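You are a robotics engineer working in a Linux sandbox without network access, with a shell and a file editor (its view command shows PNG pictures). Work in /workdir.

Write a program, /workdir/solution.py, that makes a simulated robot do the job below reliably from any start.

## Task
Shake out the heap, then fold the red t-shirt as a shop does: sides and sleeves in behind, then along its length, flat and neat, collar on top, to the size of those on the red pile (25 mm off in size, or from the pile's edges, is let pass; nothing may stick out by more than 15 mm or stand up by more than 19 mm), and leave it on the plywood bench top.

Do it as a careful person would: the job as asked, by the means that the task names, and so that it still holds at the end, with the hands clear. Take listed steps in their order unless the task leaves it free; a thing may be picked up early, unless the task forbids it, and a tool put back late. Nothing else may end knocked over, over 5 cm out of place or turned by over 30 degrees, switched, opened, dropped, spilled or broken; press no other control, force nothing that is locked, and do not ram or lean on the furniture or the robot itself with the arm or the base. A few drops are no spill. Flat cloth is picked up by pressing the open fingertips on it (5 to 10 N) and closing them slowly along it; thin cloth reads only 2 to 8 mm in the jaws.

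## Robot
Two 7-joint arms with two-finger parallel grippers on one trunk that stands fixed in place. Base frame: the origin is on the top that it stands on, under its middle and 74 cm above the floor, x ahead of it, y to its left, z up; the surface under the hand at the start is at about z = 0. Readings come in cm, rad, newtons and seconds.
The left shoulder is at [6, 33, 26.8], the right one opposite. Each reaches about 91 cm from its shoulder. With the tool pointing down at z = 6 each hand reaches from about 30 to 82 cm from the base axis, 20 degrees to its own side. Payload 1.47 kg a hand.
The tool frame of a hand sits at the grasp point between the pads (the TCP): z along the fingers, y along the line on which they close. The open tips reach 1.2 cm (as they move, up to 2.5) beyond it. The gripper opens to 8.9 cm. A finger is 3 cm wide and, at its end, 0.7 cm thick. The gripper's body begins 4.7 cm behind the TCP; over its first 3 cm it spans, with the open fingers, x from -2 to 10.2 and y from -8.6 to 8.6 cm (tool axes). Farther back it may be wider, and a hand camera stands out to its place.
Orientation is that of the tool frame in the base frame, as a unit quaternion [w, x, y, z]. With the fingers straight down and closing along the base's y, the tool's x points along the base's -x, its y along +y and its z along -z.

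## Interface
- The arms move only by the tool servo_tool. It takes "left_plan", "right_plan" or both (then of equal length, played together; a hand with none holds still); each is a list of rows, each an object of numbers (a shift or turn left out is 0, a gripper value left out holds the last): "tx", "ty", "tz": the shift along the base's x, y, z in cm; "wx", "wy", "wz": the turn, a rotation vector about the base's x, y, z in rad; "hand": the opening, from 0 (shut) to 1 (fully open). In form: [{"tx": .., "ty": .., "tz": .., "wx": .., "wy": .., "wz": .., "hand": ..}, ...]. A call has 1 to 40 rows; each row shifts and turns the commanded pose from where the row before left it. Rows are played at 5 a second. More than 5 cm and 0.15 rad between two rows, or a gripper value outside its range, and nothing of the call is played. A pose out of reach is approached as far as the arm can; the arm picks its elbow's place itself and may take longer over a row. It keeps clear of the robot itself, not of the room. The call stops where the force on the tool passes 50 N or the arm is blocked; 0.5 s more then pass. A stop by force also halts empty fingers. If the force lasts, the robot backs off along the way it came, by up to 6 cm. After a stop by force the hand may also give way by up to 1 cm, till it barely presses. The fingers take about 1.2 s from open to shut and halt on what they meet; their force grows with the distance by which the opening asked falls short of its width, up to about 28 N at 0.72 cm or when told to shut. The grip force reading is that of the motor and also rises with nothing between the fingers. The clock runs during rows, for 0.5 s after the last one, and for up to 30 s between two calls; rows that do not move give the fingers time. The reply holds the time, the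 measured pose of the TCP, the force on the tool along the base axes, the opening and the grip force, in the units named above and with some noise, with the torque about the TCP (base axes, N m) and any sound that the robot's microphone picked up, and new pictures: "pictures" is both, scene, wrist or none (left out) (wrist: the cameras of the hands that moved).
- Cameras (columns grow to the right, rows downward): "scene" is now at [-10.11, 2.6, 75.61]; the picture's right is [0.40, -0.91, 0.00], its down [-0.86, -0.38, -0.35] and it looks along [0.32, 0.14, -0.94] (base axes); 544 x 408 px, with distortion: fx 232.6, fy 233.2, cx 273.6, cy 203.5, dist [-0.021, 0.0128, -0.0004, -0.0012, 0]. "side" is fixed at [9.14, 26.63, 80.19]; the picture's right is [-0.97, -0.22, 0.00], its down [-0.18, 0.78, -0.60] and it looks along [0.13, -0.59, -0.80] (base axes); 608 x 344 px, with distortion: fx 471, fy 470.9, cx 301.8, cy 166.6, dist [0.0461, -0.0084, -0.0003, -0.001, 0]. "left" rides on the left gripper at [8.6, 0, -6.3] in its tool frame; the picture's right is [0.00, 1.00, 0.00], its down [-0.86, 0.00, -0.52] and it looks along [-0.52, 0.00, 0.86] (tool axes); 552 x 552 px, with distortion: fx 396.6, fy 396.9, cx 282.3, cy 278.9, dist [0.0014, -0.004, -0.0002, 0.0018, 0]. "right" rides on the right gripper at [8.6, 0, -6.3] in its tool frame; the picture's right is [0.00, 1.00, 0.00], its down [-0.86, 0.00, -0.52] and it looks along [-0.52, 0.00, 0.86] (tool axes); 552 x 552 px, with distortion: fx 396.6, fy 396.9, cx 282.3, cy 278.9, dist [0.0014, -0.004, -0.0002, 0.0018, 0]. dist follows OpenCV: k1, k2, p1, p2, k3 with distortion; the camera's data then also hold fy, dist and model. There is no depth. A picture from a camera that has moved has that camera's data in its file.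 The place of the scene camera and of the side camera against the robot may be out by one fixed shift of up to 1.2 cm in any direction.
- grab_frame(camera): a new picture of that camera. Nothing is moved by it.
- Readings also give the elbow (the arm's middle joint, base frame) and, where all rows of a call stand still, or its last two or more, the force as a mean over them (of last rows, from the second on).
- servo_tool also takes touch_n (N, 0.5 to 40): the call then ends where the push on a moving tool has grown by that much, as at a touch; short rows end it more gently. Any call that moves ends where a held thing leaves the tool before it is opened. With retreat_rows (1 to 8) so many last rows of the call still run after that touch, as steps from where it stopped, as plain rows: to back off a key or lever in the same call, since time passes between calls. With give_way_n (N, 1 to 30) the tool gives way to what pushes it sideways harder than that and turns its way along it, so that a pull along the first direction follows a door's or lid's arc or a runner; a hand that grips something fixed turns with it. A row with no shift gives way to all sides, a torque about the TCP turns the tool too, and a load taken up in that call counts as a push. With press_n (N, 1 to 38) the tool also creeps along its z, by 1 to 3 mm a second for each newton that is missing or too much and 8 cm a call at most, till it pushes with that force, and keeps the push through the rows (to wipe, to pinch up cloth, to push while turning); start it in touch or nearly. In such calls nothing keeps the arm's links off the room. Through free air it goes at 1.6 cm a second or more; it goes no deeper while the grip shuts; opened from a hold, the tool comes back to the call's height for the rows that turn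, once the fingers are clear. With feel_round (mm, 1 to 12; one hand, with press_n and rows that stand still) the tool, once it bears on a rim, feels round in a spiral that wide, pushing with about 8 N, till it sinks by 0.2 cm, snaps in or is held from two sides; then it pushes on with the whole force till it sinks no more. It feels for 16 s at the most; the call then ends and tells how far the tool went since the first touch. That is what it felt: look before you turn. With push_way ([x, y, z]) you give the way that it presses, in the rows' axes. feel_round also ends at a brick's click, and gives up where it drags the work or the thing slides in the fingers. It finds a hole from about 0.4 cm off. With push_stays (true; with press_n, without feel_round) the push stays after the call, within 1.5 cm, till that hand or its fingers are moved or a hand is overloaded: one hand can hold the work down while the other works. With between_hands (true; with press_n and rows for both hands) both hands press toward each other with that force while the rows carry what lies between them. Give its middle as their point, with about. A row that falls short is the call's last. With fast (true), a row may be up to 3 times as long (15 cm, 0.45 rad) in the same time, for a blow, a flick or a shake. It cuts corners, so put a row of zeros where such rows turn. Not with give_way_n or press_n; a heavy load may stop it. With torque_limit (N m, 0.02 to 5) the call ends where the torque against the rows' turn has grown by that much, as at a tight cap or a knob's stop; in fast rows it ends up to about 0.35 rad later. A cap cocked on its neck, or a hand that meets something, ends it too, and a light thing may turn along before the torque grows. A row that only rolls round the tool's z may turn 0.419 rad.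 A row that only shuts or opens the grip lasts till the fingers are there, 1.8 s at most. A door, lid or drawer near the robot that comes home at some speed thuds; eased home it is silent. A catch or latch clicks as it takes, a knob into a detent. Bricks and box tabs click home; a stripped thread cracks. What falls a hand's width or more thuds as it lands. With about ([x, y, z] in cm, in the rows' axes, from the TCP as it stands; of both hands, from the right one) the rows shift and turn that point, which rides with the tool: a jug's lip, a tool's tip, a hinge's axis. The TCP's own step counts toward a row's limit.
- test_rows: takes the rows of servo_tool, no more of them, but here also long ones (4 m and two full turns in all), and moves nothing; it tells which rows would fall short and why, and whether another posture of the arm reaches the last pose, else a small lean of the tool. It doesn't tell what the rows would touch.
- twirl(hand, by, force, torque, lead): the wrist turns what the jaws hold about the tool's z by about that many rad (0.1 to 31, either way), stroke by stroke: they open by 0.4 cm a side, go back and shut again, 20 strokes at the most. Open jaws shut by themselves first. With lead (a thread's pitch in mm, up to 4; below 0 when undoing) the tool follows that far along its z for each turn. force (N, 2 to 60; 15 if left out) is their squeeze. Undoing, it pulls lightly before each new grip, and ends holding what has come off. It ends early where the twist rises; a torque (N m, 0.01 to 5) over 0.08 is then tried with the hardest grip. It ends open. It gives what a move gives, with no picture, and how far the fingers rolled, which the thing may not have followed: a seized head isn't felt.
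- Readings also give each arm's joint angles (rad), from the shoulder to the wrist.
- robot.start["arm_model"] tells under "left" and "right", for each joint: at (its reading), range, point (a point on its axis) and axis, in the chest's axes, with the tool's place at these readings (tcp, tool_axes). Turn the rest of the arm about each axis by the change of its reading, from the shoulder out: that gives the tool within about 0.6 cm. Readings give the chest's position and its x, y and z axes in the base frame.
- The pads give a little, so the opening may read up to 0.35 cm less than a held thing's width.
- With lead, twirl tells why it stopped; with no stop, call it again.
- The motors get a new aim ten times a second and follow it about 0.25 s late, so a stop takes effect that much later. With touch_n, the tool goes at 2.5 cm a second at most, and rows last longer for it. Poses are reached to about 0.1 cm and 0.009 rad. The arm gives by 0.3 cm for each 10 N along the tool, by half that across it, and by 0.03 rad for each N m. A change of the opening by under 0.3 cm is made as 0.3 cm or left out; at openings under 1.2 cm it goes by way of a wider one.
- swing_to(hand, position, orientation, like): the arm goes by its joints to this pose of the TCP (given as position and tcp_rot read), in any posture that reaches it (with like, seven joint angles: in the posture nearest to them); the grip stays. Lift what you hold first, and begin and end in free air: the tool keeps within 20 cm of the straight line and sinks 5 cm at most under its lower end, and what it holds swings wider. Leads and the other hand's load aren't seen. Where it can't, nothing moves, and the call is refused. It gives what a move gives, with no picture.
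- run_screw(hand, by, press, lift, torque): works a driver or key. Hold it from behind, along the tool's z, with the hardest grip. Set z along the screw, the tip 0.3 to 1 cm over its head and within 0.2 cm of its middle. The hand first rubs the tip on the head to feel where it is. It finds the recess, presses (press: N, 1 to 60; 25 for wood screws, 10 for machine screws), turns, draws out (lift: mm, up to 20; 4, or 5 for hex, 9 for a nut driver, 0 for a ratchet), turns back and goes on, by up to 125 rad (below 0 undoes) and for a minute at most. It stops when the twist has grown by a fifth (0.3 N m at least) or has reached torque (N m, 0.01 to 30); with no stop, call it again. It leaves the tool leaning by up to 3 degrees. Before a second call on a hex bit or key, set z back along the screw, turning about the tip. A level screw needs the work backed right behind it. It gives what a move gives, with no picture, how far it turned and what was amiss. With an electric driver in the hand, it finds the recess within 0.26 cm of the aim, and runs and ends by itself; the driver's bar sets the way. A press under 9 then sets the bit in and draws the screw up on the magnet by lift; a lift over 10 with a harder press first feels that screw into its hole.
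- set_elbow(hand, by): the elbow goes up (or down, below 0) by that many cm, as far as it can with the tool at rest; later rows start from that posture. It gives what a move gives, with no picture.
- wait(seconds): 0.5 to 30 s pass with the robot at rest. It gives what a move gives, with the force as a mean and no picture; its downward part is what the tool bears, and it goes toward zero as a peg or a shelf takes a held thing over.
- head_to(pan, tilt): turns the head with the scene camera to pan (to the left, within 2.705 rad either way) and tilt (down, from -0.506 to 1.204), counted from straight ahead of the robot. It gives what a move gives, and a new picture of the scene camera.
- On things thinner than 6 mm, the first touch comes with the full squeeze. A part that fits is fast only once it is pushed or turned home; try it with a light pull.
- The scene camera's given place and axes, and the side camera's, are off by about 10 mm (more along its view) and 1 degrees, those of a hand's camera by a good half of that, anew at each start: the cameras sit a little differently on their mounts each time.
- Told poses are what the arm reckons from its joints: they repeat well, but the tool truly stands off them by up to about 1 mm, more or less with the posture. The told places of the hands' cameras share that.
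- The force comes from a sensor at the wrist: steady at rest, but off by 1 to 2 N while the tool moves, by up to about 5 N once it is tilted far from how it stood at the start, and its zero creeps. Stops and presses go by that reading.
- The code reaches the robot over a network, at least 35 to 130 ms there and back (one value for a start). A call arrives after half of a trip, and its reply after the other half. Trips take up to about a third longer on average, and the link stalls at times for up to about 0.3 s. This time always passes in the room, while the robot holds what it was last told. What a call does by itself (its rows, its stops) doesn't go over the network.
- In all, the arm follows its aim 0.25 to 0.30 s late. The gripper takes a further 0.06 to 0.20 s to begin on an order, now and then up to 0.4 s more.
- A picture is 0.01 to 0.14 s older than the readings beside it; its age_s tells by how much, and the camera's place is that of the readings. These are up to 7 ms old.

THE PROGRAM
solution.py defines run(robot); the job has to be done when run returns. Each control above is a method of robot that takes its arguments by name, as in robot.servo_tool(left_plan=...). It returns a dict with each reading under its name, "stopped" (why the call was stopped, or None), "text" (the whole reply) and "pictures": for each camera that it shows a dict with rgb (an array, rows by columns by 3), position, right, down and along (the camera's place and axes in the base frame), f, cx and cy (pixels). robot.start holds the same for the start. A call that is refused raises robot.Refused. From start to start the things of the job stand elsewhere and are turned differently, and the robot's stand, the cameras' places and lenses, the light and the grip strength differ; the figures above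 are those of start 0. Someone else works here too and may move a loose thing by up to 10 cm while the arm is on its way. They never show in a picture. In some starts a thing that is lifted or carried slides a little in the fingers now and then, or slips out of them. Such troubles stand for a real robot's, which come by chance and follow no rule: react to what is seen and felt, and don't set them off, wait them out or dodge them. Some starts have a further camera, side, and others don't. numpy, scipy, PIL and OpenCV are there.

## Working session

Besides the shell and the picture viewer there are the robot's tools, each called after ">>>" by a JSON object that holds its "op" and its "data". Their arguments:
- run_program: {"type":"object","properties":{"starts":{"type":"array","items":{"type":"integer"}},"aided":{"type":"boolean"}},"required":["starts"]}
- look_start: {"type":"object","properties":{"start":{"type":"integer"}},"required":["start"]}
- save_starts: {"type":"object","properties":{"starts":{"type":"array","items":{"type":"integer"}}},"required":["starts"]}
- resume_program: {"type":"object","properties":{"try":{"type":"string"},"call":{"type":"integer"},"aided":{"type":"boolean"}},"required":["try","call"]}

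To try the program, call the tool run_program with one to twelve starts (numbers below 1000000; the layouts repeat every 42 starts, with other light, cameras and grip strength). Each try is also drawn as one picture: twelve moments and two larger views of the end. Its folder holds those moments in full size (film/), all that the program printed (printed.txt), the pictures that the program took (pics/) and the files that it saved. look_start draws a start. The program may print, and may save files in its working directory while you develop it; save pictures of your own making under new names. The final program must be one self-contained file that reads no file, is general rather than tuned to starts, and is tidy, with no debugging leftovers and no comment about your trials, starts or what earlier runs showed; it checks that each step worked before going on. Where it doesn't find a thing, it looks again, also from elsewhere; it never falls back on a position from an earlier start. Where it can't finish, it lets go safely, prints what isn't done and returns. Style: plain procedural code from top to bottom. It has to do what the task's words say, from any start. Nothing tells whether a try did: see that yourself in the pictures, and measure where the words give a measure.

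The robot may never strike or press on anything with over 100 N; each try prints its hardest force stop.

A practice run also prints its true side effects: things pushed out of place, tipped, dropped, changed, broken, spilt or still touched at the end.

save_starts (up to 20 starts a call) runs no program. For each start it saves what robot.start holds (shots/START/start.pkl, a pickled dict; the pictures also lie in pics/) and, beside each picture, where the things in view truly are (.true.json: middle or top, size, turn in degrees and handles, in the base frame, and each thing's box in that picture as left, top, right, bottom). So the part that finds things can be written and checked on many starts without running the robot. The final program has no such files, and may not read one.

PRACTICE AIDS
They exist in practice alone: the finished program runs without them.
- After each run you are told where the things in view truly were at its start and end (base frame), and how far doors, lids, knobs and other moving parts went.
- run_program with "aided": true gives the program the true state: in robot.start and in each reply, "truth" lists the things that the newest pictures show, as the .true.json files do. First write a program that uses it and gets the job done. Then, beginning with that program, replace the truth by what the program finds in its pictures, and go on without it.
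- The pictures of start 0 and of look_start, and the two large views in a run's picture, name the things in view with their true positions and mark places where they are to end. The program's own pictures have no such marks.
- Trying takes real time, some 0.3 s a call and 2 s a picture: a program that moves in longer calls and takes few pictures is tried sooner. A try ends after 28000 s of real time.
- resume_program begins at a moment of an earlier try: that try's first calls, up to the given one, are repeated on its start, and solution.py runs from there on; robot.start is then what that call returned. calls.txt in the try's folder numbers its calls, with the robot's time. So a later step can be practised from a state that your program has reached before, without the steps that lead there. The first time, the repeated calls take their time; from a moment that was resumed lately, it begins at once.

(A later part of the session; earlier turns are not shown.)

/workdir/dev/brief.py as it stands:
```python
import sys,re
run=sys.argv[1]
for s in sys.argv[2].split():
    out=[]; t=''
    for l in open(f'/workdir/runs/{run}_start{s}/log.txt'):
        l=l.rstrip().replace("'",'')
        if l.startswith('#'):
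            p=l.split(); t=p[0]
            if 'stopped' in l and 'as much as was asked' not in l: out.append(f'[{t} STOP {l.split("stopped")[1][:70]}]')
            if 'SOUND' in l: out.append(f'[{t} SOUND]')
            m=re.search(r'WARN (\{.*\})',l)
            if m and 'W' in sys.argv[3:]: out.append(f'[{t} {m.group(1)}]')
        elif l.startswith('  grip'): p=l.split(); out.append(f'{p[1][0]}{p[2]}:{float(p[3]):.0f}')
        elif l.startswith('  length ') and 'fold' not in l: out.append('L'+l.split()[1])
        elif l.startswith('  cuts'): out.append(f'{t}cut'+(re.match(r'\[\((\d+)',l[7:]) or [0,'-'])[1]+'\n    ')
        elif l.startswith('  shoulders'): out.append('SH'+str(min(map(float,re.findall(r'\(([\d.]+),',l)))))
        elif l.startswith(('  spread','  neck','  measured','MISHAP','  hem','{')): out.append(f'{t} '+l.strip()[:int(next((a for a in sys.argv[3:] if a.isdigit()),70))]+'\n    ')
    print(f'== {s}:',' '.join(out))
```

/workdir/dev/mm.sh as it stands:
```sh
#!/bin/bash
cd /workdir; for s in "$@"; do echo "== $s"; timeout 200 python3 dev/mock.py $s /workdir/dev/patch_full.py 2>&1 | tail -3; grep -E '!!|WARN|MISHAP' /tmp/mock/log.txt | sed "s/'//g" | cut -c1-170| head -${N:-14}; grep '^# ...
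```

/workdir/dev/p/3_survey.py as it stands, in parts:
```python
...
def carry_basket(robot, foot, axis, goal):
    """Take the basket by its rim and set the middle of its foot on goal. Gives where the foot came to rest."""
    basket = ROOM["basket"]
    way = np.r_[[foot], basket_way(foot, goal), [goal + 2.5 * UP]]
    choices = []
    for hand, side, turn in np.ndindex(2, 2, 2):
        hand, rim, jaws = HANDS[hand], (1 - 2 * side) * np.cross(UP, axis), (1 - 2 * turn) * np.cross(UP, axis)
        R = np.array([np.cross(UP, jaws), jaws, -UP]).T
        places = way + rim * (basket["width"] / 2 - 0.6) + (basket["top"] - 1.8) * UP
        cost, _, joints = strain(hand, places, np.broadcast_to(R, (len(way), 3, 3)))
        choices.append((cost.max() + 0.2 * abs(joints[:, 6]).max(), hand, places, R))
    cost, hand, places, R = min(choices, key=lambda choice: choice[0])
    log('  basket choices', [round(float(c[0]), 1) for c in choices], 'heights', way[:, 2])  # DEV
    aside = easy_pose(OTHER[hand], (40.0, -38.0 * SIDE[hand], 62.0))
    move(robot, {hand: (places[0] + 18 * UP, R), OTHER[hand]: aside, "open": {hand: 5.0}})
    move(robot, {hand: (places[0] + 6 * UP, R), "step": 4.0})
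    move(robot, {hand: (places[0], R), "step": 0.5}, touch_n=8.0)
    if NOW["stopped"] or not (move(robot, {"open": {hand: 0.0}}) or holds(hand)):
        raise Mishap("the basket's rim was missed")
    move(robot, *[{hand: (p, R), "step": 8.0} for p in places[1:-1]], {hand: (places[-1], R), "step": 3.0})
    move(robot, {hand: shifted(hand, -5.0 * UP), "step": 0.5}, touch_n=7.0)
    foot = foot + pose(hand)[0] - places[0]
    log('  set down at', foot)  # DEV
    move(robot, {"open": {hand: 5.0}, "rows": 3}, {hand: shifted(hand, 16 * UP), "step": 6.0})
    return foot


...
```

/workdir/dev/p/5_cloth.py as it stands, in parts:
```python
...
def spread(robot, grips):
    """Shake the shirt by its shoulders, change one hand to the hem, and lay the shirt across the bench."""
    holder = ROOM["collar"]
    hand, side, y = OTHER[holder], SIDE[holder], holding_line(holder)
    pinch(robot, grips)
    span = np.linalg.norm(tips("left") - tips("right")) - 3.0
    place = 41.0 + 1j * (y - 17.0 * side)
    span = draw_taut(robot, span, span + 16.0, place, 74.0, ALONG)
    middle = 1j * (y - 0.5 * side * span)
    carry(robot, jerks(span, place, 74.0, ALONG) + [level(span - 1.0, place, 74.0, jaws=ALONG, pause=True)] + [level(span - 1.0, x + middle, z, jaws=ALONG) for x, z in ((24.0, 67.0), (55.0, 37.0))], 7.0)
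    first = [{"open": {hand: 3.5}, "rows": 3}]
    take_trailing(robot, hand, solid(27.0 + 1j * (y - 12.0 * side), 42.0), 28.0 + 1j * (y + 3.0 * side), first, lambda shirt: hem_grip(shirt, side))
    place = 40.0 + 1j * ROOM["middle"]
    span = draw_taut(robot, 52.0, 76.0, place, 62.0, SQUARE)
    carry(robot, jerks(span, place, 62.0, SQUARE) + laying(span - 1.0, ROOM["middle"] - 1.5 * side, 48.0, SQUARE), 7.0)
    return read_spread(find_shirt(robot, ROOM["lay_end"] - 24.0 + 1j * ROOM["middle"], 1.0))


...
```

```bash
cd /workdir; sed -i 's/ + 1j \* ROOM\["middle"\], 1.0))/ + 1j * ROOM["middle"]))/' dev/p/5_cloth.py; export OPENBLAS_NUM_THREADS=1; dev/mk.sh dev/x_full.py; W=-1 N=0 dev/mm.sh 23; sed -n '/^#77 /,/^#83 /p' /tmp/mock/log.txt | cut -c1-170; grep -E 'bench|work' /tmp/mock/log.txt;  grep -n -B3 -A12 'sidewall' dev/mock.py | head -60
```

```text
== 23
#89 [   11 cpu 11.2] 201.6 5rows    
#77 [   10 cpu 10.7] 180.4 4rows    
    r [43.01, -30.98, 34.01] F [0.0, 0.0, 0.0] w 0.4/0 q [-0.1, -0.4, 0.1, 2.1, 0.0, 1.4, 0.0] el [0, -32, 56] off 1 tilt 0
#78 [   10 cpu 10.7] 181.4 2rows look_closely<look_closely<find_basket   
    l [41.11, 21.29, 47.9] F [0.0, 0.0, 0.0] w 0.4/25 q [0.8, -0.2, -0.2, 1.5, -0.3, 1.9, 0.7] el [6, 35, 57] off 2 tilt 13
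#79 [   10 cpu 10.7] 182.8 4rows look_closely<look_closely<find_basket   
    l [36.63, 10.17, 47.9] F [0.0, 0.0, 0.0] w 0.4/25 q [0.9, -0.1, -0.1, 1.4, -0.2, 1.9, 1.0] el [7, 32, 57] off 0 tilt 13
  basket choices [50.0, 49.6, 82.9, 82.5, 9.4, 9.1, 7.4, 2.6] heights [ 5.7  9.7 10.  10.  10.  10.  10.  10.  10.  10.  10.  10.  10.  10.  10.  10.   7.   3.   2.5  2.5
#80 [   11 cpu 10.8] 184.4 5rows carry_basket<move_basket   
      yawed [-1, -25] fingers [[0.2, 0.2], [-0.0, -0.0]] jaws [-74, 65]
    l [39.98, 38.02, 62.0] F [0.0, 0.0, 0.0] w 0.4/0 q [0.7, -0.1, -0.5, 1.0, -0.3, 2.1, 0.2] el [8, 35, 56] off 2 tilt 13
    r [31.0, 11.1, 30.4] F [0.0, 0.0, 0.0] w 5.0/0 q [0.2, 0.2, 0.9, 1.7, -0.1, 1.3, 1.6] el [13, -27, 55] off 3 tilt 0
#81 [   11 cpu 10.8] 185.6 3rows carry_basket<move_basket   
    r [31.0, 11.13, 18.4] F [0.0, 0.0, 0.0] w 5.0/0 q [0.2, 0.3, 0.9, 2.0, -0.2, 1.0, 1.7] el [16, -27, 54] off 5 tilt 0
#82 [   11 cpu 10.9] 188.6 12rows carry_basket<move_basket   
    r [31.0, 11.13, 12.4] F [0.0, 0.0, 0.0] w 5.0/0 q [0.3, 0.4, 0.8, 2.0, -0.4, 0.9, 1.7] el [18, -26, 53] off 7 tilt 0
#83 [   11 cpu 10.9] 189.4 1rows carry_basket<move_basket   
  bench 60.0 [-87.  51.] True heap [ 35.4 -32.5   4.1] 2 pile [35.6 21.   0. ] 4 basket [ 27.4 -63.3   0. ]
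  work {'free': [-85.0, -1.1], 'size': [38.2, 28.8], 'middle': -39.5, 'lay_end': 56.5, 'last': [-5.3, -2.1]}
86-                sh,el,wr=np.array([6,33*SIDE[h],26.8]),pts[3],pts[5]
87-                B=np.r_[[sh+t*(el-sh) for t in (.3,.65,1)],[el+t*(wr-el) for t in (.35,.7,1)],p+HAND_BALLS@R.T]
88-                balls[h]=B; rad=BALL_RADII[-len(B):]
89:                if s.B: warn(h+' backwall',-10.5-el[0],i); warn(h+' sidewall',(B[:,1]+rad+1).max()-(s.bench[1]+69),i)
90:                else: warn(h+' farwall',(B[:,0]+rad).max()-(s.bench[0]+39),i); warn(h+' sidewall',(s.bench[1]-69)-(B[:,1]-rad-1).min(),i)
91-                warn(h+' table',(rad-B[:,2]).max(),i); warn(h+' j7',abs(s.r[h+'_joint angles'][6])-2.9,i)
92-            warn('arms',-(np.linalg.norm(balls['left'][:,None]-balls['right'],axis=-1)-rad[:,None]-rad).min(),i)
93-        s.r['clock']=round(s.r['clock']+0.2*n+0.6,1)
94-        if bad: log('  !!',bad,'of',n)
95-        return s.out()
96-if __name__=='__main__':
97-    ROBOT=M(int(sys.argv[1]))
98-    if len(sys.argv)>2: exec(open(sys.argv[2]).read())
99-    run(ROBOT)
```

```bash
cd /workdir; sed -i 's/(40.0, -38.0 \* SIDE\[hand\], 62.0)/(40.0, -34.0 * SIDE[hand], 62.0)/' dev/p/3_survey.py; export OPENBLAS_NUM_THREADS=1; dev/mk.sh dev/x_full.py; W=-1 N=8 dev/mm.sh 23 25 3 13
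```

```text
== 23
  !! {arms: (0.0, 6)} of 10
#48 [    6 cpu 6.1] 111.9 10rows pinch<take_trailing<spread  WARN {l clash: 2.0, r clash: 2.0} 
#69 [    9 cpu 9.2] 163.6 14rows pinch<fold_length<fold_shirt  WARN {l clash: 2.3, r clash: 2.3} 
#71 [    9 cpu 9.5] 167.2 8rows carry<fold_length<fold_shirt  WARN {l clash: 2.7, r clash: 2.7} 
#73 [    9 cpu 9.7] 174.2 13rows look_down<find_shirt<fold_length  WARN {l basket/12: 1.9, r basket/12: 1.0} 
  !! {left sidewall: (0.9, 4)} of 6
  !! {left sidewall: (0.4, 0)} of 4
  !! {left sidewall: (0.4, 0)} of 6
#89 [   10 cpu 10.5] 201.8 5rows    
== 25
#51 [    7 cpu 6.9] 118.5 12rows carry<spread<fold_shirt  WARN {r short: 3.2} 
#91 [   10 cpu 10.3] 207.6 5rows    
== 3
#27 [    2 cpu 2.6] 59.8 35rows look_at<take_trailing<take_lowest  WARN {r short: 3.6} 
#63 [    8 cpu 8.5] 159.2 21rows carry<fold_sides<fold_shirt  WARN {l short: 2.9} 
  !! {arms: (1.6, 4)} of 17
#71 [    9 cpu 9.4] 181.4 17rows look_down<find_shirt<fold_length  WARN {l clash: 5.4, r clash: 5.4, l short: 2.6} 
#87 [   10 cpu 10.1] 210.6 3rows    
== 13
#88 [   11 cpu 10.8] 209.1 3rows    
```

>>> {"op": "run_program", "data": {"starts": [0,1,2,3,5,6,11,13,17,21,23,25], "aided": true}}

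```text
start 0: the program ran to its end; ended at 327 s after 97 calls; force stops 0; side effects: none; picture: runs/017_start0/film.png
truly, at the start (base frame, cm): plywood bench top top [34.0, -22.0, 0.0], turned -90.0 degrees; red t-shirt middle [18.6, -5.4, 4.6], its own corners (two of the hem, then the upper outer ends) [[8.8, -1.1, 0.2], [12.0, -3.0, 0.2], [9.0, -9.3, 3.0], [9.1, -8.0, 0.4]], the middle of its top edge [24.5, -7.5, 7.9], 13% lying open; washing basket middle [46.3, 27.1, 4.3], turned 151.0 degrees
truly, at the end (base frame, cm): plywood bench top top [34.0, -22.0, 0.0], turned -90.0 degrees; red t-shirt middle [45.5, -10.3, 2.0], its own corners (two of the hem, then the upper outer ends) [[37.7, -6.8, 0.2], [55.3, -5.6, 0.2], [43.3, -0.4, 0.2], [48.9, -2.1, 1.8]], the middle of its top edge [43.7, 8.5, 0.2], 29% lying open; washing basket middle [46.3, 28.2, 4.3], turned 151.0 degrees

start 1: the program ran to its end; ended at 254 s after 73 calls; force stops 0; side effects: stage tee is still touched; picture: runs/017_start1/film.png
truly, at the start (base frame, cm): plywood bench top top [34.0, -27.0, 0.0], turned -90.0 degrees; red t-shirt middle [18.7, -10.4, 4.6], its own corners (two of the hem, then the upper outer ends) [[8.8, -6.1, 0.2], [12.0, -8.0, 0.2], [9.0, -14.3, 3.0], [9.1, -13.0, 0.4]], the middle of its top edge [24.5, -12.5, 7.9], 13% lying open; folded red t-shirt middle [21.9, -69.8, 3.7], turned -84.0 degrees; folded red t-shirt middle [23.3, -68.7, 1.7], turned -87.0 degrees; shirt board middle [22.5, -69.4, 0.4], turned -85.0 degrees; washing basket middle [34.3, 27.9, 4.3], turned -176.0 degrees
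truly, at the end (base frame, cm): plywood bench top top [34.0, -27.0, 0.0], turned -90.0 degrees; red t-shirt middle [43.3, 0.2, 33.4], its own corners (two of the hem, then the upper outer ends) [[46.0, -35.1, 15.7], [40.7, -35.7, 44.4], [42.2, 18.7, 29.6], [46.2, 17.4, 3.6]], the middle of its top edge [43.8, 30.6, 39.4], 13% lying open
Starting again: the shirt slipped out of a hand

start 2: the program ran to its end; ended at 252 s after 82 calls; force stops 0; side effects: none; picture: runs/017_start2/film.png
truly, at the start (base frame, cm): plywood bench top top [34.0, -27.0, 0.0], turned -90.0 degrees; red t-shirt middle [19.4, -11.6, 4.6], its own corners (two of the hem, then the upper outer ends) [[29.2, -15.9, 0.2], [26.0, -14.0, 0.2], [29.0, -7.7, 3.0], [28.9, -9.0, 0.4]], the middle of its top edge [13.5, -9.5, 7.9], 12% lying open; washing basket middle [33.4, 15.3, 4.3], turned 176.0 degrees; folded red t-shirt middle [16.5, -68.6, 3.7], turned -83.0 degrees; folded red t-shirt middle [18.0, -67.3, 1.7], turned -86.0 degrees; shirt board middle [17.2, -68.1, 0.4], turned -84.0 degrees
truly, at the end (base frame, cm): plywood bench top top [34.0, -27.0, 0.0], turned -90.0 degrees; red t-shirt middle [43.3, -32.7, 1.5], its own corners (two of the hem, then the upper outer ends) [[37.1, -34.6, 0.2], [45.4, -32.0, 0.1], [35.5, -24.9, 1.1], [51.4, -26.4, 2.8]], the middle of its top edge [42.8, -14.2, 0.2], 28% lying open; washing basket middle [33.6, 15.4, 4.3], turned 176.0 degrees

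start 3: the program ran to its end; ended at 280 s after 81 calls; force stops 0; side effects: none; picture: runs/017_start3/film.png
truly, at the start (base frame, cm): plywood bench top top [34.0, -27.0, 0.0], turned -90.0 degrees; red t-shirt middle [18.4, -9.5, 4.1], its own corners (two of the hem, then the upper outer ends) [[8.9, -10.8, 0.9], [19.2, -7.3, 0.1], [9.8, -20.2, 0.8], [10.9, -3.1, 0.1]], the middle of its top edge [29.0, -12.9, 0.4], 12% lying open; washing basket middle [37.3, 26.1, 4.3], turned 173.0 degrees; folded red t-shirt middle [22.4, -69.9, 3.7], turned -86.0 degrees; folded red t-shirt middle [23.9, -69.0, 1.7], turned -89.0 degrees; shirt board middle [23.0, -69.5, 0.4], turned -87.0 degrees
truly, at the end (base frame, cm): plywood bench top top [34.0, -27.0, 0.0], turned -90.0 degrees; red t-shirt middle [45.1, 3.8, 1.1], its own corners (two of the hem, then the upper outer ends) [[27.1, -26.2, 0.2], [56.2, -26.7, 1.2], [62.8, 21.1, 0.1], [30.8, 16.6, 0.1]], the middle of its top edge [49.4, 24.8, 0.2], 61% lying open
Starting again: the shirt does not lie spread out

start 5: the program ran to its end; ended at 178 s after 54 calls; force stops 0; side effects: none; picture: runs/017_start5/film.png
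truly, at the start (base frame, cm): plywood bench top top [21.0, -8.0, 0.0], turned 90.0 degrees; red t-shirt middle [36.3, -24.6, 4.6], its own corners (two of the hem, then the upper outer ends) [[46.2, -28.9, 0.2], [43.0, -27.0, 0.2], [46.0, -20.7, 3.0], [45.9, -22.1, 0.4]], the middle of its top edge [30.5, -22.5, 7.9], 13% lying open; washing basket middle [26.8, -55.6, 4.3], turned 20.0 degrees
truly, at the end (base frame, cm): plywood bench top top [21.0, -8.0, 0.0], turned 90.0 degrees; red t-shirt middle [53.0, -18.1, 1.2], its own corners (two of the hem, then the upper outer ends) [[56.2, -56.9, 1.9], [37.4, -37.3, 0.2], [52.2, 13.2, 1.2], [44.3, -8.7, 1.1]], the middle of its top edge [44.8, 6.8, 1.0], 34% lying open
Starting again: the fingers did not catch the shirt

start 6: the program ran to its end; ended at 187 s after 58 calls; force stops 0; side effects: none; picture: runs/017_start6/film.png
truly, at the start (base frame, cm): plywood bench top top [21.0, -8.0, 0.0], turned 90.0 degrees; red t-shirt middle [36.3, -24.6, 4.6], its own corners (two of the hem, then the upper outer ends) [[46.2, -28.9, 0.2], [43.0, -27.0, 0.2], [46.0, -20.7, 3.0], [45.9, -22.1, 0.4]], the middle of its top edge [30.5, -22.5, 7.9], 13% lying open; washing basket middle [28.5, -57.2, 4.3], turned 29.0 degrees; folded red t-shirt middle [37.3, 22.5, 3.7], turned 94.0 degrees; folded red t-shirt middle [35.8, 21.6, 1.7], turned 92.0 degrees; shirt board middle [36.7, 22.1, 0.4], turned 93.0 degrees
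truly, at the end (base frame, cm): plywood bench top top [21.0, -8.0, 0.0], turned 90.0 degrees; red t-shirt middle [54.2, -12.4, -5.5], its own corners (two of the hem, then the upper outer ends) [[57.9, -8.7, -38.3], [57.4, -10.2, -23.2], [34.6, -14.7, 1.1], [44.0, -5.1, 0.1]], the middle of its top edge [35.8, -19.6, 0.2], 12% lying open
Starting again: the fingers did not catch the shirt
Trying again: the fingers did not catch the shirt
Trying again: the fingers did not catch the shirt
Trying again: the fingers did not catch the shirt
Starting again: the shirt's end was not caught

start 11: the program ran to its end; ended at 233 s after 67 calls; force stops 0; side effects: none; picture: runs/017_start11/film.png
truly, at the start (base frame, cm): plywood bench top top [21.0, 22.0, 0.0], turned 90.0 degrees; red t-shirt middle [36.4, 5.4, 4.6], its own corners (two of the hem, then the upper outer ends) [[46.2, 1.1, 0.2], [43.0, 3.0, 0.2], [46.0, 9.3, 3.0], [45.9, 7.9, 0.4]], the middle of its top edge [30.5, 7.5, 7.9], 13% lying open; folded red t-shirt middle [32.1, 62.0, 3.7], turned 89.0 degrees; washing basket middle [30.0, -20.6, 4.3], turned 12.0 degrees; folded red t-shirt middle [30.4, 61.7, 1.7], turned 87.0 degrees; shirt board middle [31.5, 61.6, 0.4], turned 88.0 degrees
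truly, at the end (base frame, cm): plywood bench top top [21.0, 22.0, 0.0], turned 90.0 degrees; red t-shirt middle [48.3, -5.9, 1.6], its own corners (two of the hem, then the upper outer ends) [[36.7, 18.9, 0.2], [48.5, 27.9, 0.2], [38.1, -14.0, 2.4], [42.7, -14.4, 1.1]], the middle of its top edge [56.0, -25.2, 0.5], 40% lying open
Starting again: a move stopped in row 20 (right hand): the held thing left the tool

start 13: the program ran to its end; ended at 285 s after 90 calls; force stops 0; side effects: none; picture: runs/017_start13/film.png
truly, at the start (base frame, cm): plywood bench top top [34.0, -27.0, 0.0], turned -90.0 degrees; red t-shirt middle [19.6, -12.5, 4.1], its own corners (two of the hem, then the upper outer ends) [[29.1, -11.2, 0.9], [18.8, -14.7, 0.1], [28.2, -1.8, 0.8], [27.2, -18.9, 0.1]], the middle of its top edge [9.0, -9.1, 0.4], 12% lying open; washing basket middle [31.3, 19.8, 4.3], turned -163.0 degrees; folded red t-shirt middle [23.4, -66.0, 3.7], turned -82.0 degrees; folded red t-shirt middle [24.8, -64.5, 1.7], turned -84.0 degrees; shirt board middle [24.0, -65.5, 0.4], turned -83.0 degrees
truly, at the end (base frame, cm): plywood bench top top [34.0, -27.0, 0.0], turned -90.0 degrees; red t-shirt middle [44.1, -20.2, 1.9], its own corners (two of the hem, then the upper outer ends) [[40.8, -17.7, 0.4], [44.6, -15.0, 0.2], [39.7, -13.3, 2.1], [48.5, -13.1, 3.2]], the middle of its top edge [42.4, -0.3, 0.2], 29% lying open; washing basket middle [32.0, 20.1, 4.3], turned -163.0 degrees

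start 17: the program ran to its end; ended at 202 s after 61 calls; force stops 0; side effects: none; picture: runs/017_start17/film.png
truly, at the start (base frame, cm): plywood bench top top [29.0, -27.0, 0.0], turned -90.0 degrees; red t-shirt middle [14.4, -11.6, 4.6], its own corners (two of the hem, then the upper outer ends) [[24.2, -15.9, 0.2], [21.0, -14.0, 0.2], [24.0, -7.7, 3.0], [23.9, -9.0, 0.4]], the middle of its top edge [8.6, -9.5, 7.9], 12% lying open; folded red t-shirt middle [12.8, -60.3, 3.7], turned -105.0 degrees; folded red t-shirt middle [14.2, -59.6, 1.7], turned -108.0 degrees; washing basket middle [36.0, 19.2, 4.3], turned 177.0 degrees; shirt board middle [13.5, -60.1, 0.4], turned -107.0 degrees
truly, at the end (base frame, cm): plywood bench top top [29.0, -27.0, 0.0], turned -90.0 degrees; red t-shirt middle [50.3, 3.6, 1.2], its own corners (two of the hem, then the upper outer ends) [[51.4, -33.8, 0.2], [44.7, -8.3, 1.4], [26.9, 11.0, 0.9], [40.5, 20.4, 0.9]], the middle of its top edge [52.3, 31.3, 1.1], 39% lying open
Starting again: the shirt does not lie spread out

start 21: the program ran to its end; ended at 243 s after 67 calls; force stops 0; side effects: none; picture: runs/017_start21/film.png
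truly, at the start (base frame, cm): plywood bench top top [34.0, -27.0, 0.0], turned -90.0 degrees; red t-shirt middle [19.6, -12.5, 4.1], its own corners (two of the hem, then the upper outer ends) [[29.1, -11.2, 0.9], [18.8, -14.7, 0.1], [28.2, -1.8, 0.8], [27.2, -18.9, 0.1]], the middle of its top edge [9.0, -9.1, 0.4], 12% lying open; washing basket middle [48.5, 15.9, 4.3], turned -169.0 degrees; folded red t-shirt middle [16.2, -67.5, 3.7], turned -85.0 degrees; folded red t-shirt middle [17.7, -66.6, 1.7], turned -88.0 degrees; shirt board middle [16.8, -67.1, 0.4], turned -87.0 degrees
truly, at the end (base frame, cm): plywood bench top top [34.0, -27.0, 0.0], turned -90.0 degrees; red t-shirt middle [58.4, -5.0, 1.0], its own corners (two of the hem, then the upper outer ends) [[65.1, 38.0, 2.4], [48.6, 11.9, 1.0], [49.7, -35.9, 1.0], [44.9, 1.4, 0.1]], the middle of its top edge [54.9, -31.0, 1.9], 42% lying open

start 23: the program ran to its end; ended at 224 s after 68 calls; force stops 0; side effects: none; picture: runs/017_start23/film.png
truly, at the start (base frame, cm): plywood bench top top [21.0, -18.0, 0.0], turned 90.0 degrees; red t-shirt middle [35.4, -32.5, 4.1], its own corners (two of the hem, then the upper outer ends) [[25.9, -33.8, 0.9], [36.2, -30.3, 0.1], [26.7, -43.2, 0.8], [27.9, -26.1, 0.1]], the middle of its top edge [46.0, -36.0, 0.4], 12% lying open; washing basket middle [27.4, -63.3, 4.3], turned -25.0 degrees; folded red t-shirt middle [36.7, 21.9, 3.7], turned 106.0 degrees; folded red t-shirt middle [35.6, 21.0, 1.7], turned 103.0 degrees; shirt board middle [36.2, 21.4, 0.4], turned 105.0 degrees
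truly, at the end (base frame, cm): plywood bench top top [21.0, -18.0, 0.0], turned 90.0 degrees; red t-shirt middle [49.1, -45.2, 0.8], its own corners (two of the hem, then the upper outer ends) [[56.3, -2.1, 1.7], [36.6, -30.7, 0.1], [50.0, -79.1, 0.5], [23.5, -37.2, 0.8]], the middle of its top edge [44.1, -67.5, 0.3], 50% lying open
Starting again: the shirt slipped out of a hand

start 25: the program ran to its end; ended at 163 s after 50 calls; force stops 0; side effects: none; picture: runs/017_start25/film.png
truly, at the start (base frame, cm): plywood bench top top [21.0, 2.0, 0.0], turned 90.0 degrees; red t-shirt middle [36.6, -15.5, 4.1], its own corners (two of the hem, then the upper outer ends) [[46.1, -14.2, 0.9], [35.8, -17.7, 0.1], [45.2, -4.8, 0.8], [44.1, -21.9, 0.1]], the middle of its top edge [26.0, -12.1, 0.4], 12% lying open; washing basket middle [30.7, -53.6, 4.3], turned -4.0 degrees
truly, at the end (base frame, cm): plywood bench top top [21.0, 2.0, 0.0], turned 90.0 degrees; red t-shirt middle [56.1, -27.9, 1.2], its own corners (two of the hem, then the upper outer ends) [[59.1, 17.7, 1.3], [52.9, -17.5, 0.1], [57.7, -60.1, 3.3], [52.9, -26.0, 0.1]], the middle of its top edge [51.6, -52.4, 0.2], 31% lying open
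```

```bash
cd /workdir; python3 dev/brief.py 017 '0 1 2 3 5 6 11 13 17 21 23 25' 130 | sed 's/: #0 {.*//' | grep -v '{stretch' | cut -c1-190
```

```text
     lH1:2 rS0:7 L74.0 #39cut45
     rS0:1 lH1:3 L73.3 #54cut85
     SH0.1 L33.4 #61 hem [32.7 -3.7j 33.6-12.1j  0.8 +0.6j]
     rH1:8 L63.5 #68 spread (45.5-34.6j) 81.5 fits 0.89 0.01 0.34 hem [5.2 5.5 5.7 5.9 6.  6.2]
     #69 neck 0.0 true front True
     #75 measured [67.5 24.5  4.7] turn 92.8 spreads [[-1.7, -1.1, 3.8, 4.4], [-2.9, -0.3, 0.3, 0.4], [-16.5, -2.5, 3.1, 4.7], [-1.6, -0.8,
     #80 measured [39.2 26.7  3.3] turn 99.9 spreads [[-2.1, -1.4, 0.5, 0.9], [-0.3, -0.2, 0.8, 1.1], [-2.0, -1.5, 0.6, 0.9], [-4.5, -3.0, 
    
     lH0:3 rS1:2 L77.1 #39cut48
     rS1:2 lH0:2 L78.8 #54cut126
     SH0.3 L34.1 #61 hem [23.8-0.6j 22. -8.1j  1. -0.1j]
     rH0:6 L61.8 #69 spread (50.4-38.6j) 87.4 fits 0.84 0.83 0.82 hem [0.2 0.3 0.5 0.5 0.6 0.7 0.8]
     #70 neck 0.0 true front False
     #73 MISHAP the shirt slipped out of a hand
    
     lS1:4 rH0:3 L74.4 #39cut87
     SH0.2 L35.4 #46 hem [24.3 -2.8j 23.4-10.4j  1.  -0.1j]
     rH1:6 L57.2 #53 spread (55.2-38.7j) 92.5 fits 0.74 0.75 0.77 hem [0.9 1.  0.8 0.8 0.9 0.7]
     #54 neck 0.0 true front True
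     #60 measured [67.9 26.2  1.2] turn 90.0 spreads [[-1.6, -0.6, 1.1, 1.4], [-0.3, -0.3, 0.7, 1.0], [-0.5, -0.5, 0.5, 1.2], [-0.7, -0.3, 
     #65 measured [37.1 26.4  1.6] turn 90.8 spreads [[-1.3, -0.5, 1.1, 1.5], [-0.3, -0.2, 0.3, 0.4], [-0.2, -0.2, 1.4, 1.6], [-0.4, -0.2, 
    
     lH0:6 rS0:14 L54.9 #39cut59
     rH0:2 lS1:3 L61.8 #52cut41
     lS1:2 rH0:1 L78.7 #67cut92
     SH0.2 L37.4 #74 hem [32. +8.3j 29.3+0.9j  1. -0.3j]
     rH1:8 L54.7 #81 spread (42-38.1j) 82.7 fits 0.94 0.0 0.22 hem []
     #81 MISHAP the shirt does not lie spread out
    
     #26 MISHAP the fingers did not catch the shirt
     lS1:6 rH0:3 L66.3 #40cut-
     rH0:2 lS1:10 L71.7 #54cut-
    
     #25 MISHAP the fingers did not catch the shirt
     lS1:7 rH0:1 L70.3 #41cut39
     lS1:5 #56 MISHAP the shirts end was not caught
     #58cut45
    
     lS1:2 rH0:1 L76.6 #38cut100
     SH0.4 L37.6 #46 hem [27.3 +5.5j 28.5+13.7j  1.  -0.2j]
     lH0:6 [#50 STOP  in row 20 (right hand): the held thing left the tool; the commanded p] #50 MISHAP a move stopped in row 20 (right hand): the held thing left the tool
     #52cut41
     rS1:9 lH1:10 L70.4 #67cut38
    
     lH0:3 rS1:2 L78.0 #39cut95
     SH0.2 L37.1 #47 hem [21.1 -1.7j 21.8-10.j   1.  +0.1j]
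     rH0:7 L57.5 #55 spread (50.8-41.4j) 86.6 fits 0.99 0.01 0.66 hem [5.2 5.2 5.4 5.3 5.3 5.4]
     #56 neck 0.0 true front False
     #62 spread (54.7-35.8j) 91.1 fits 0.96 0.06 0.81 hem [3.  3.2 3.3 3.5 3.6 3.9]
     #63 neck 0.0 true front True
     #69 measured [67.2 26.8  1.4] turn 89.2 spreads [[-2.2, -1.3, 0.8, 1.3], [-1.3, -0.9, 0.3, 0.5], [-0.4, -0.2, 1.1, 1.4], [-2.7, -2.4, 
     #74 measured [37.9 29.   0.7] turn 93.3 spreads [[-3.1, -2.4, 0.3, 0.6], [-1.4, -0.8, 0.5, 0.7], [-1.3, -0.5, 0.3, 0.4], [-1.2, -0.6, 
    
     lS1:10 rH0:4 L70.0 #38cut74
     SH0.3 L31.8 #45 hem [25.8 -3.9j 24.2-11.6j  1.  -0.1j]
     rH1:13 L64.2 #54 spread (74.3-30.3j) 108.9 fits 0.81 0.05 0.64 hem [2.9 2.2 2.2 2.  2.  2.  2. ]
     #56 neck 0.0 true front False
     #61 spread (58.4-33.8j) 94.4 fits 0.82 0.45 0.07 hem []
     #61 MISHAP the shirt does not lie spread out
    
     lH0:3 rS1:7 L70.9 #37cut46
     rS1:1 lS0:1 L67.5 #52cut58
     lH0:2 rS1:7 L72.8 #67cut56
    
     lH0:4 rS1:2 L74.4 #38cut117
     SH2.7 L31.8 #46 hem [35.8-45.6j 31.3-39.1j  0.9 +0.4j]
     lH1:4 L58.9 #52 MISHAP the shirt slipped out of a hand
     #54cut34
     lH0:4 rS1:8 L74.3 #68cut75
     SH16.0
     lS0:7 rS1:5 L52.2 #37cut44
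     lH0:3 rS1:2 L74.0 #50cut45
    
```

```bash
cd /workdir; export OPENBLAS_NUM_THREADS=1; COLS=4 STEP=0.25 python3 dev/tops.py 017 '0:@look_down<find_shirt<fold_s 2:@look_down<find_shirt<fold_s 13:@look_down<find_shirt<fold_s 0:@look_down<find_shirt<fold_l 2:@look_down<find_shirt<fold_l 13:@look_down<find_shirt<fold_l'; for s in 0 2 13; do grep -E '^\{|length fold' runs/017_start$s/log.txt | tail -2; done
```

```text
{'stretch': 2.0, 'more': -2.0, 'height': 26.0, 'extra': 9.0, 'inset': 3.5, 'opening': 3.6, 'stretch2': 1.0}
  length fold left [43.7 +1.6j 42.6+24.5j] 53.9 26.0
{'stretch': 2.0, 'more': -2.0, 'height': 15.0, 'extra': 9.0, 'inset': 2.2, 'opening': 3.6, 'stretch2': 1.0}
  length fold left [42.1-2.1j 42.1+9.9j] 57.3 15.0
{'stretch': 2.0, 'more': -2.0, 'height': 20.0, 'extra': 5.0, 'inset': 2.2, 'opening': 4.5, 'stretch2': 1.0}
  length fold left [42.8 -2.1j 43.1+14.9j] 50.7 20.0
```

View /workdir/dev/t.png

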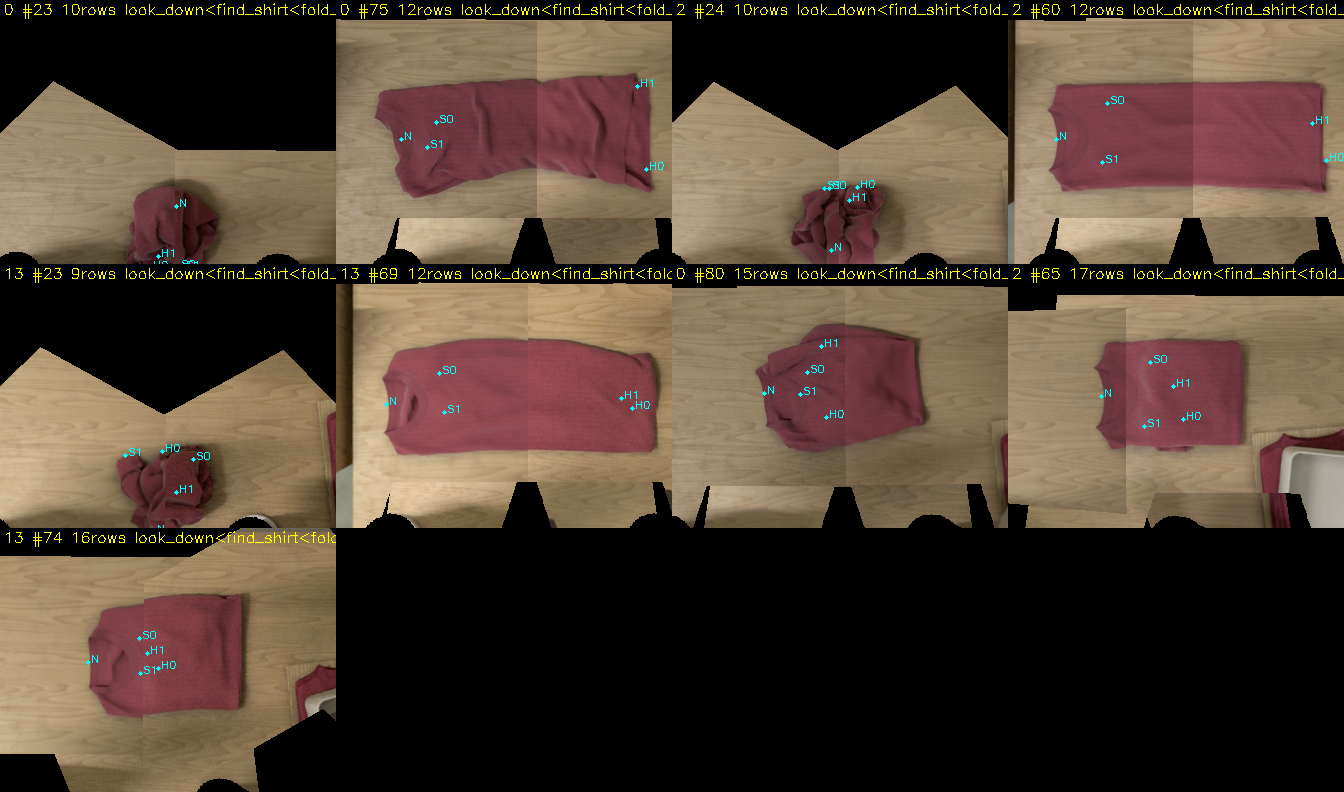

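```bash
cd /workdir; export OPENBLAS_NUM_THREADS=1; CAM=left,right COLS=3 SC=0.9 python3 dev/tops.py 017 '2:66,67,68 13:75,76,77'; grep -E '^    T' runs/017_start2/log.txt | tail -1 | cut -c1-330;  grep -E '^    T' runs/017_start13/log.txt | tail -1 | cut -c1-330; grep -E '^    T' runs/017_start0/log.txt | tail -1 | cut -c1-330
```

```text
    T [[37.1, -34.6, 0.2], [45.4, -32.0, 0.1], [35.5, -24.9, 1.1], [51.4, -26.4, 2.8]] neck [42.8, -14.2, 0.2] open 0.28 top 4.6 box [[30.1, -15.9, 1.1], [31.1, -48.4, 1.6], [55.8, -47.8, 2.4], [56.0, -14.3, 1.1]] 
    T [[40.8, -17.7, 0.4], [44.6, -15.0, 0.2], [39.7, -13.3, 2.1], [48.5, -13.1, 3.2]] neck [42.4, -0.3, 0.2] open 0.29 top 4.7 box [[29.4, -4.2, 1.6], [29.6, -36.7, 1.1], [57.7, -36.3, 2.8], [54.5, -2.9, 0.3]] 
    T [[37.7, -6.8, 0.2], [55.3, -5.6, 0.2], [43.3, -0.4, 0.2], [48.9, -2.1, 1.8]] neck [43.7, 8.5, 0.2] open 0.29 top 6.0 box [[31.0, 2.3, 1.5], [36.2, -30.1, 0.8], [57.2, -28.4, 2.2], [49.7, 10.5, 0.3]] 
```

View /workdir/dev/t.png

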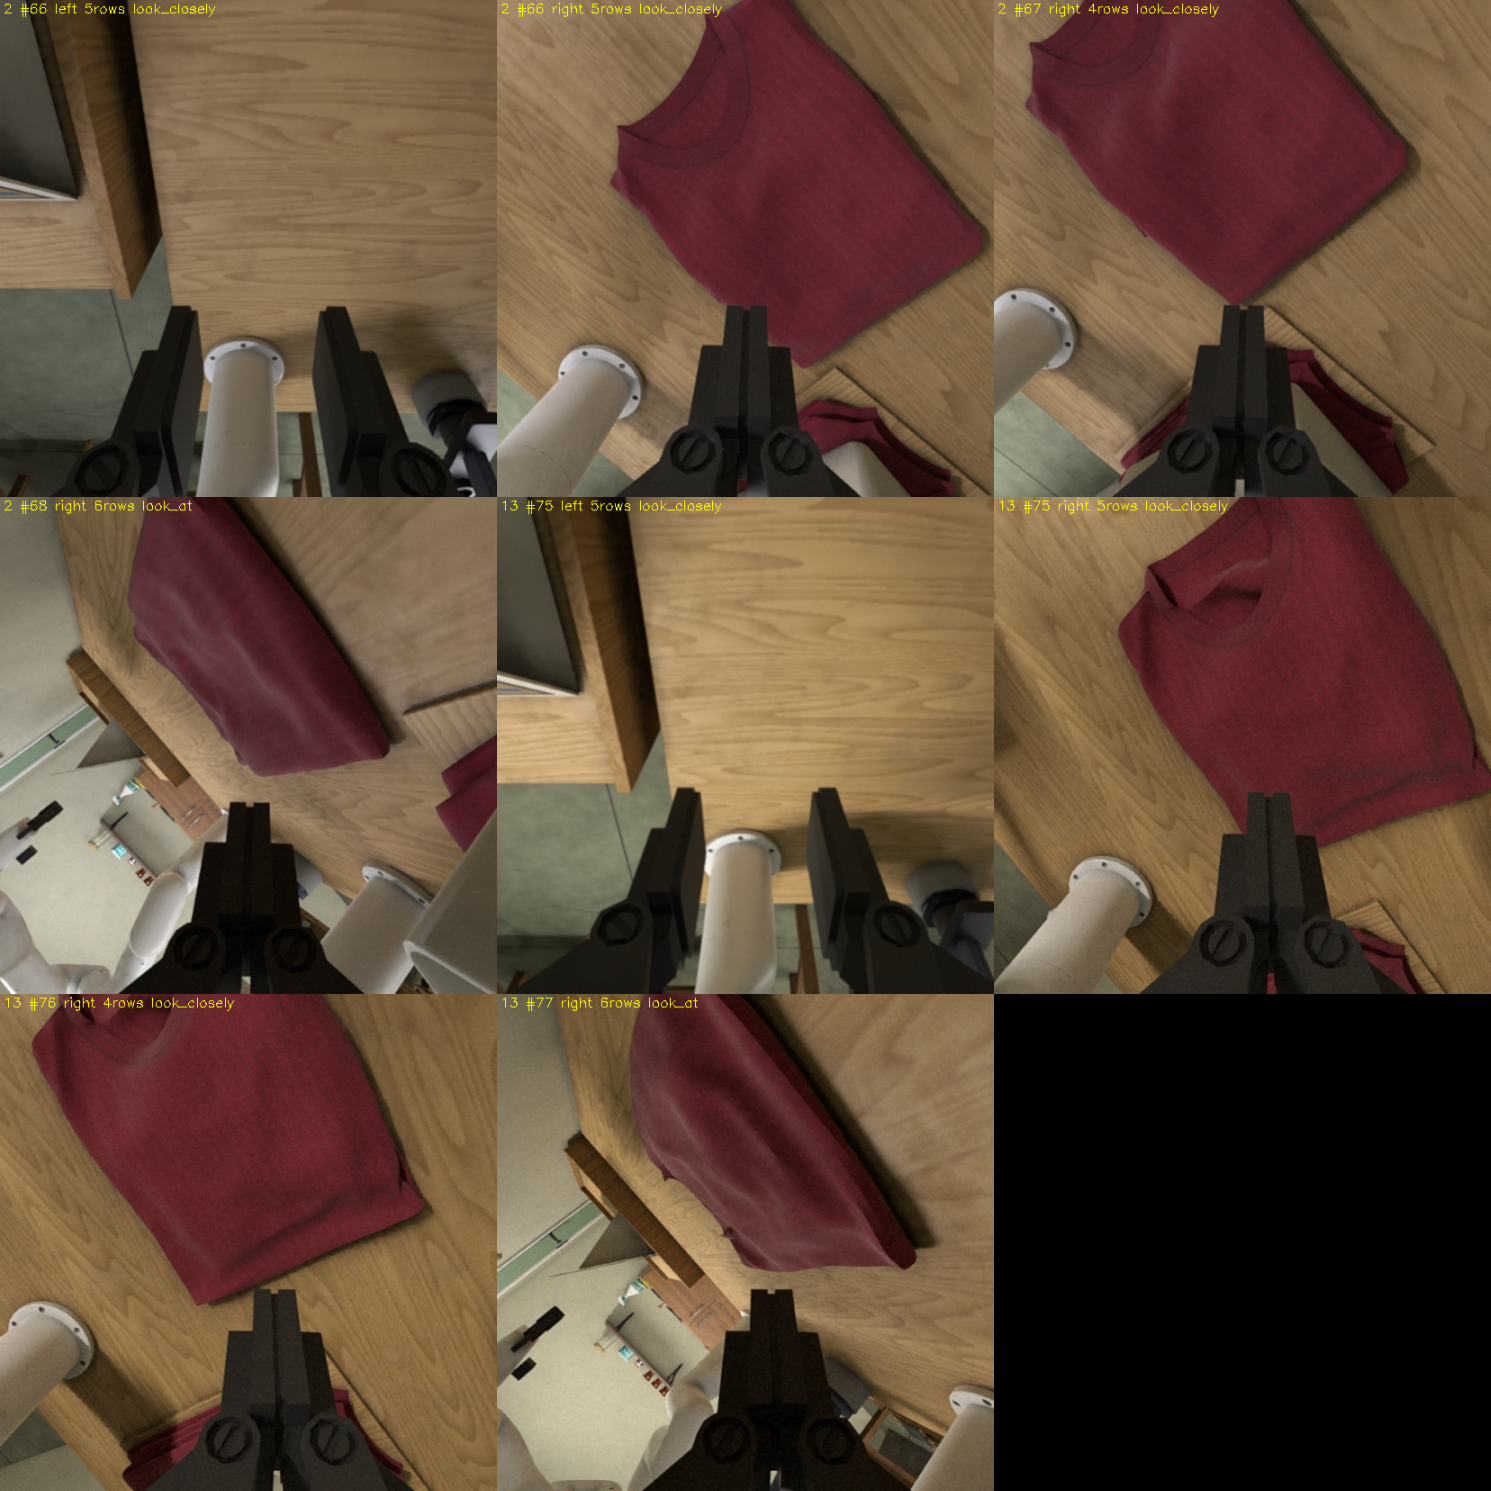

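```bash
cd /workdir; export OPENBLAS_NUM_THREADS=1; COLS=6 STEP=0.3 python3 dev/tops.py 017 "$(for s in 0 1 2 3 5 6 11 13 17 21 23 25; do echo -n "$s:@look_down<find_shirt<shake_out "; done)"
```

```text
(no output)
```

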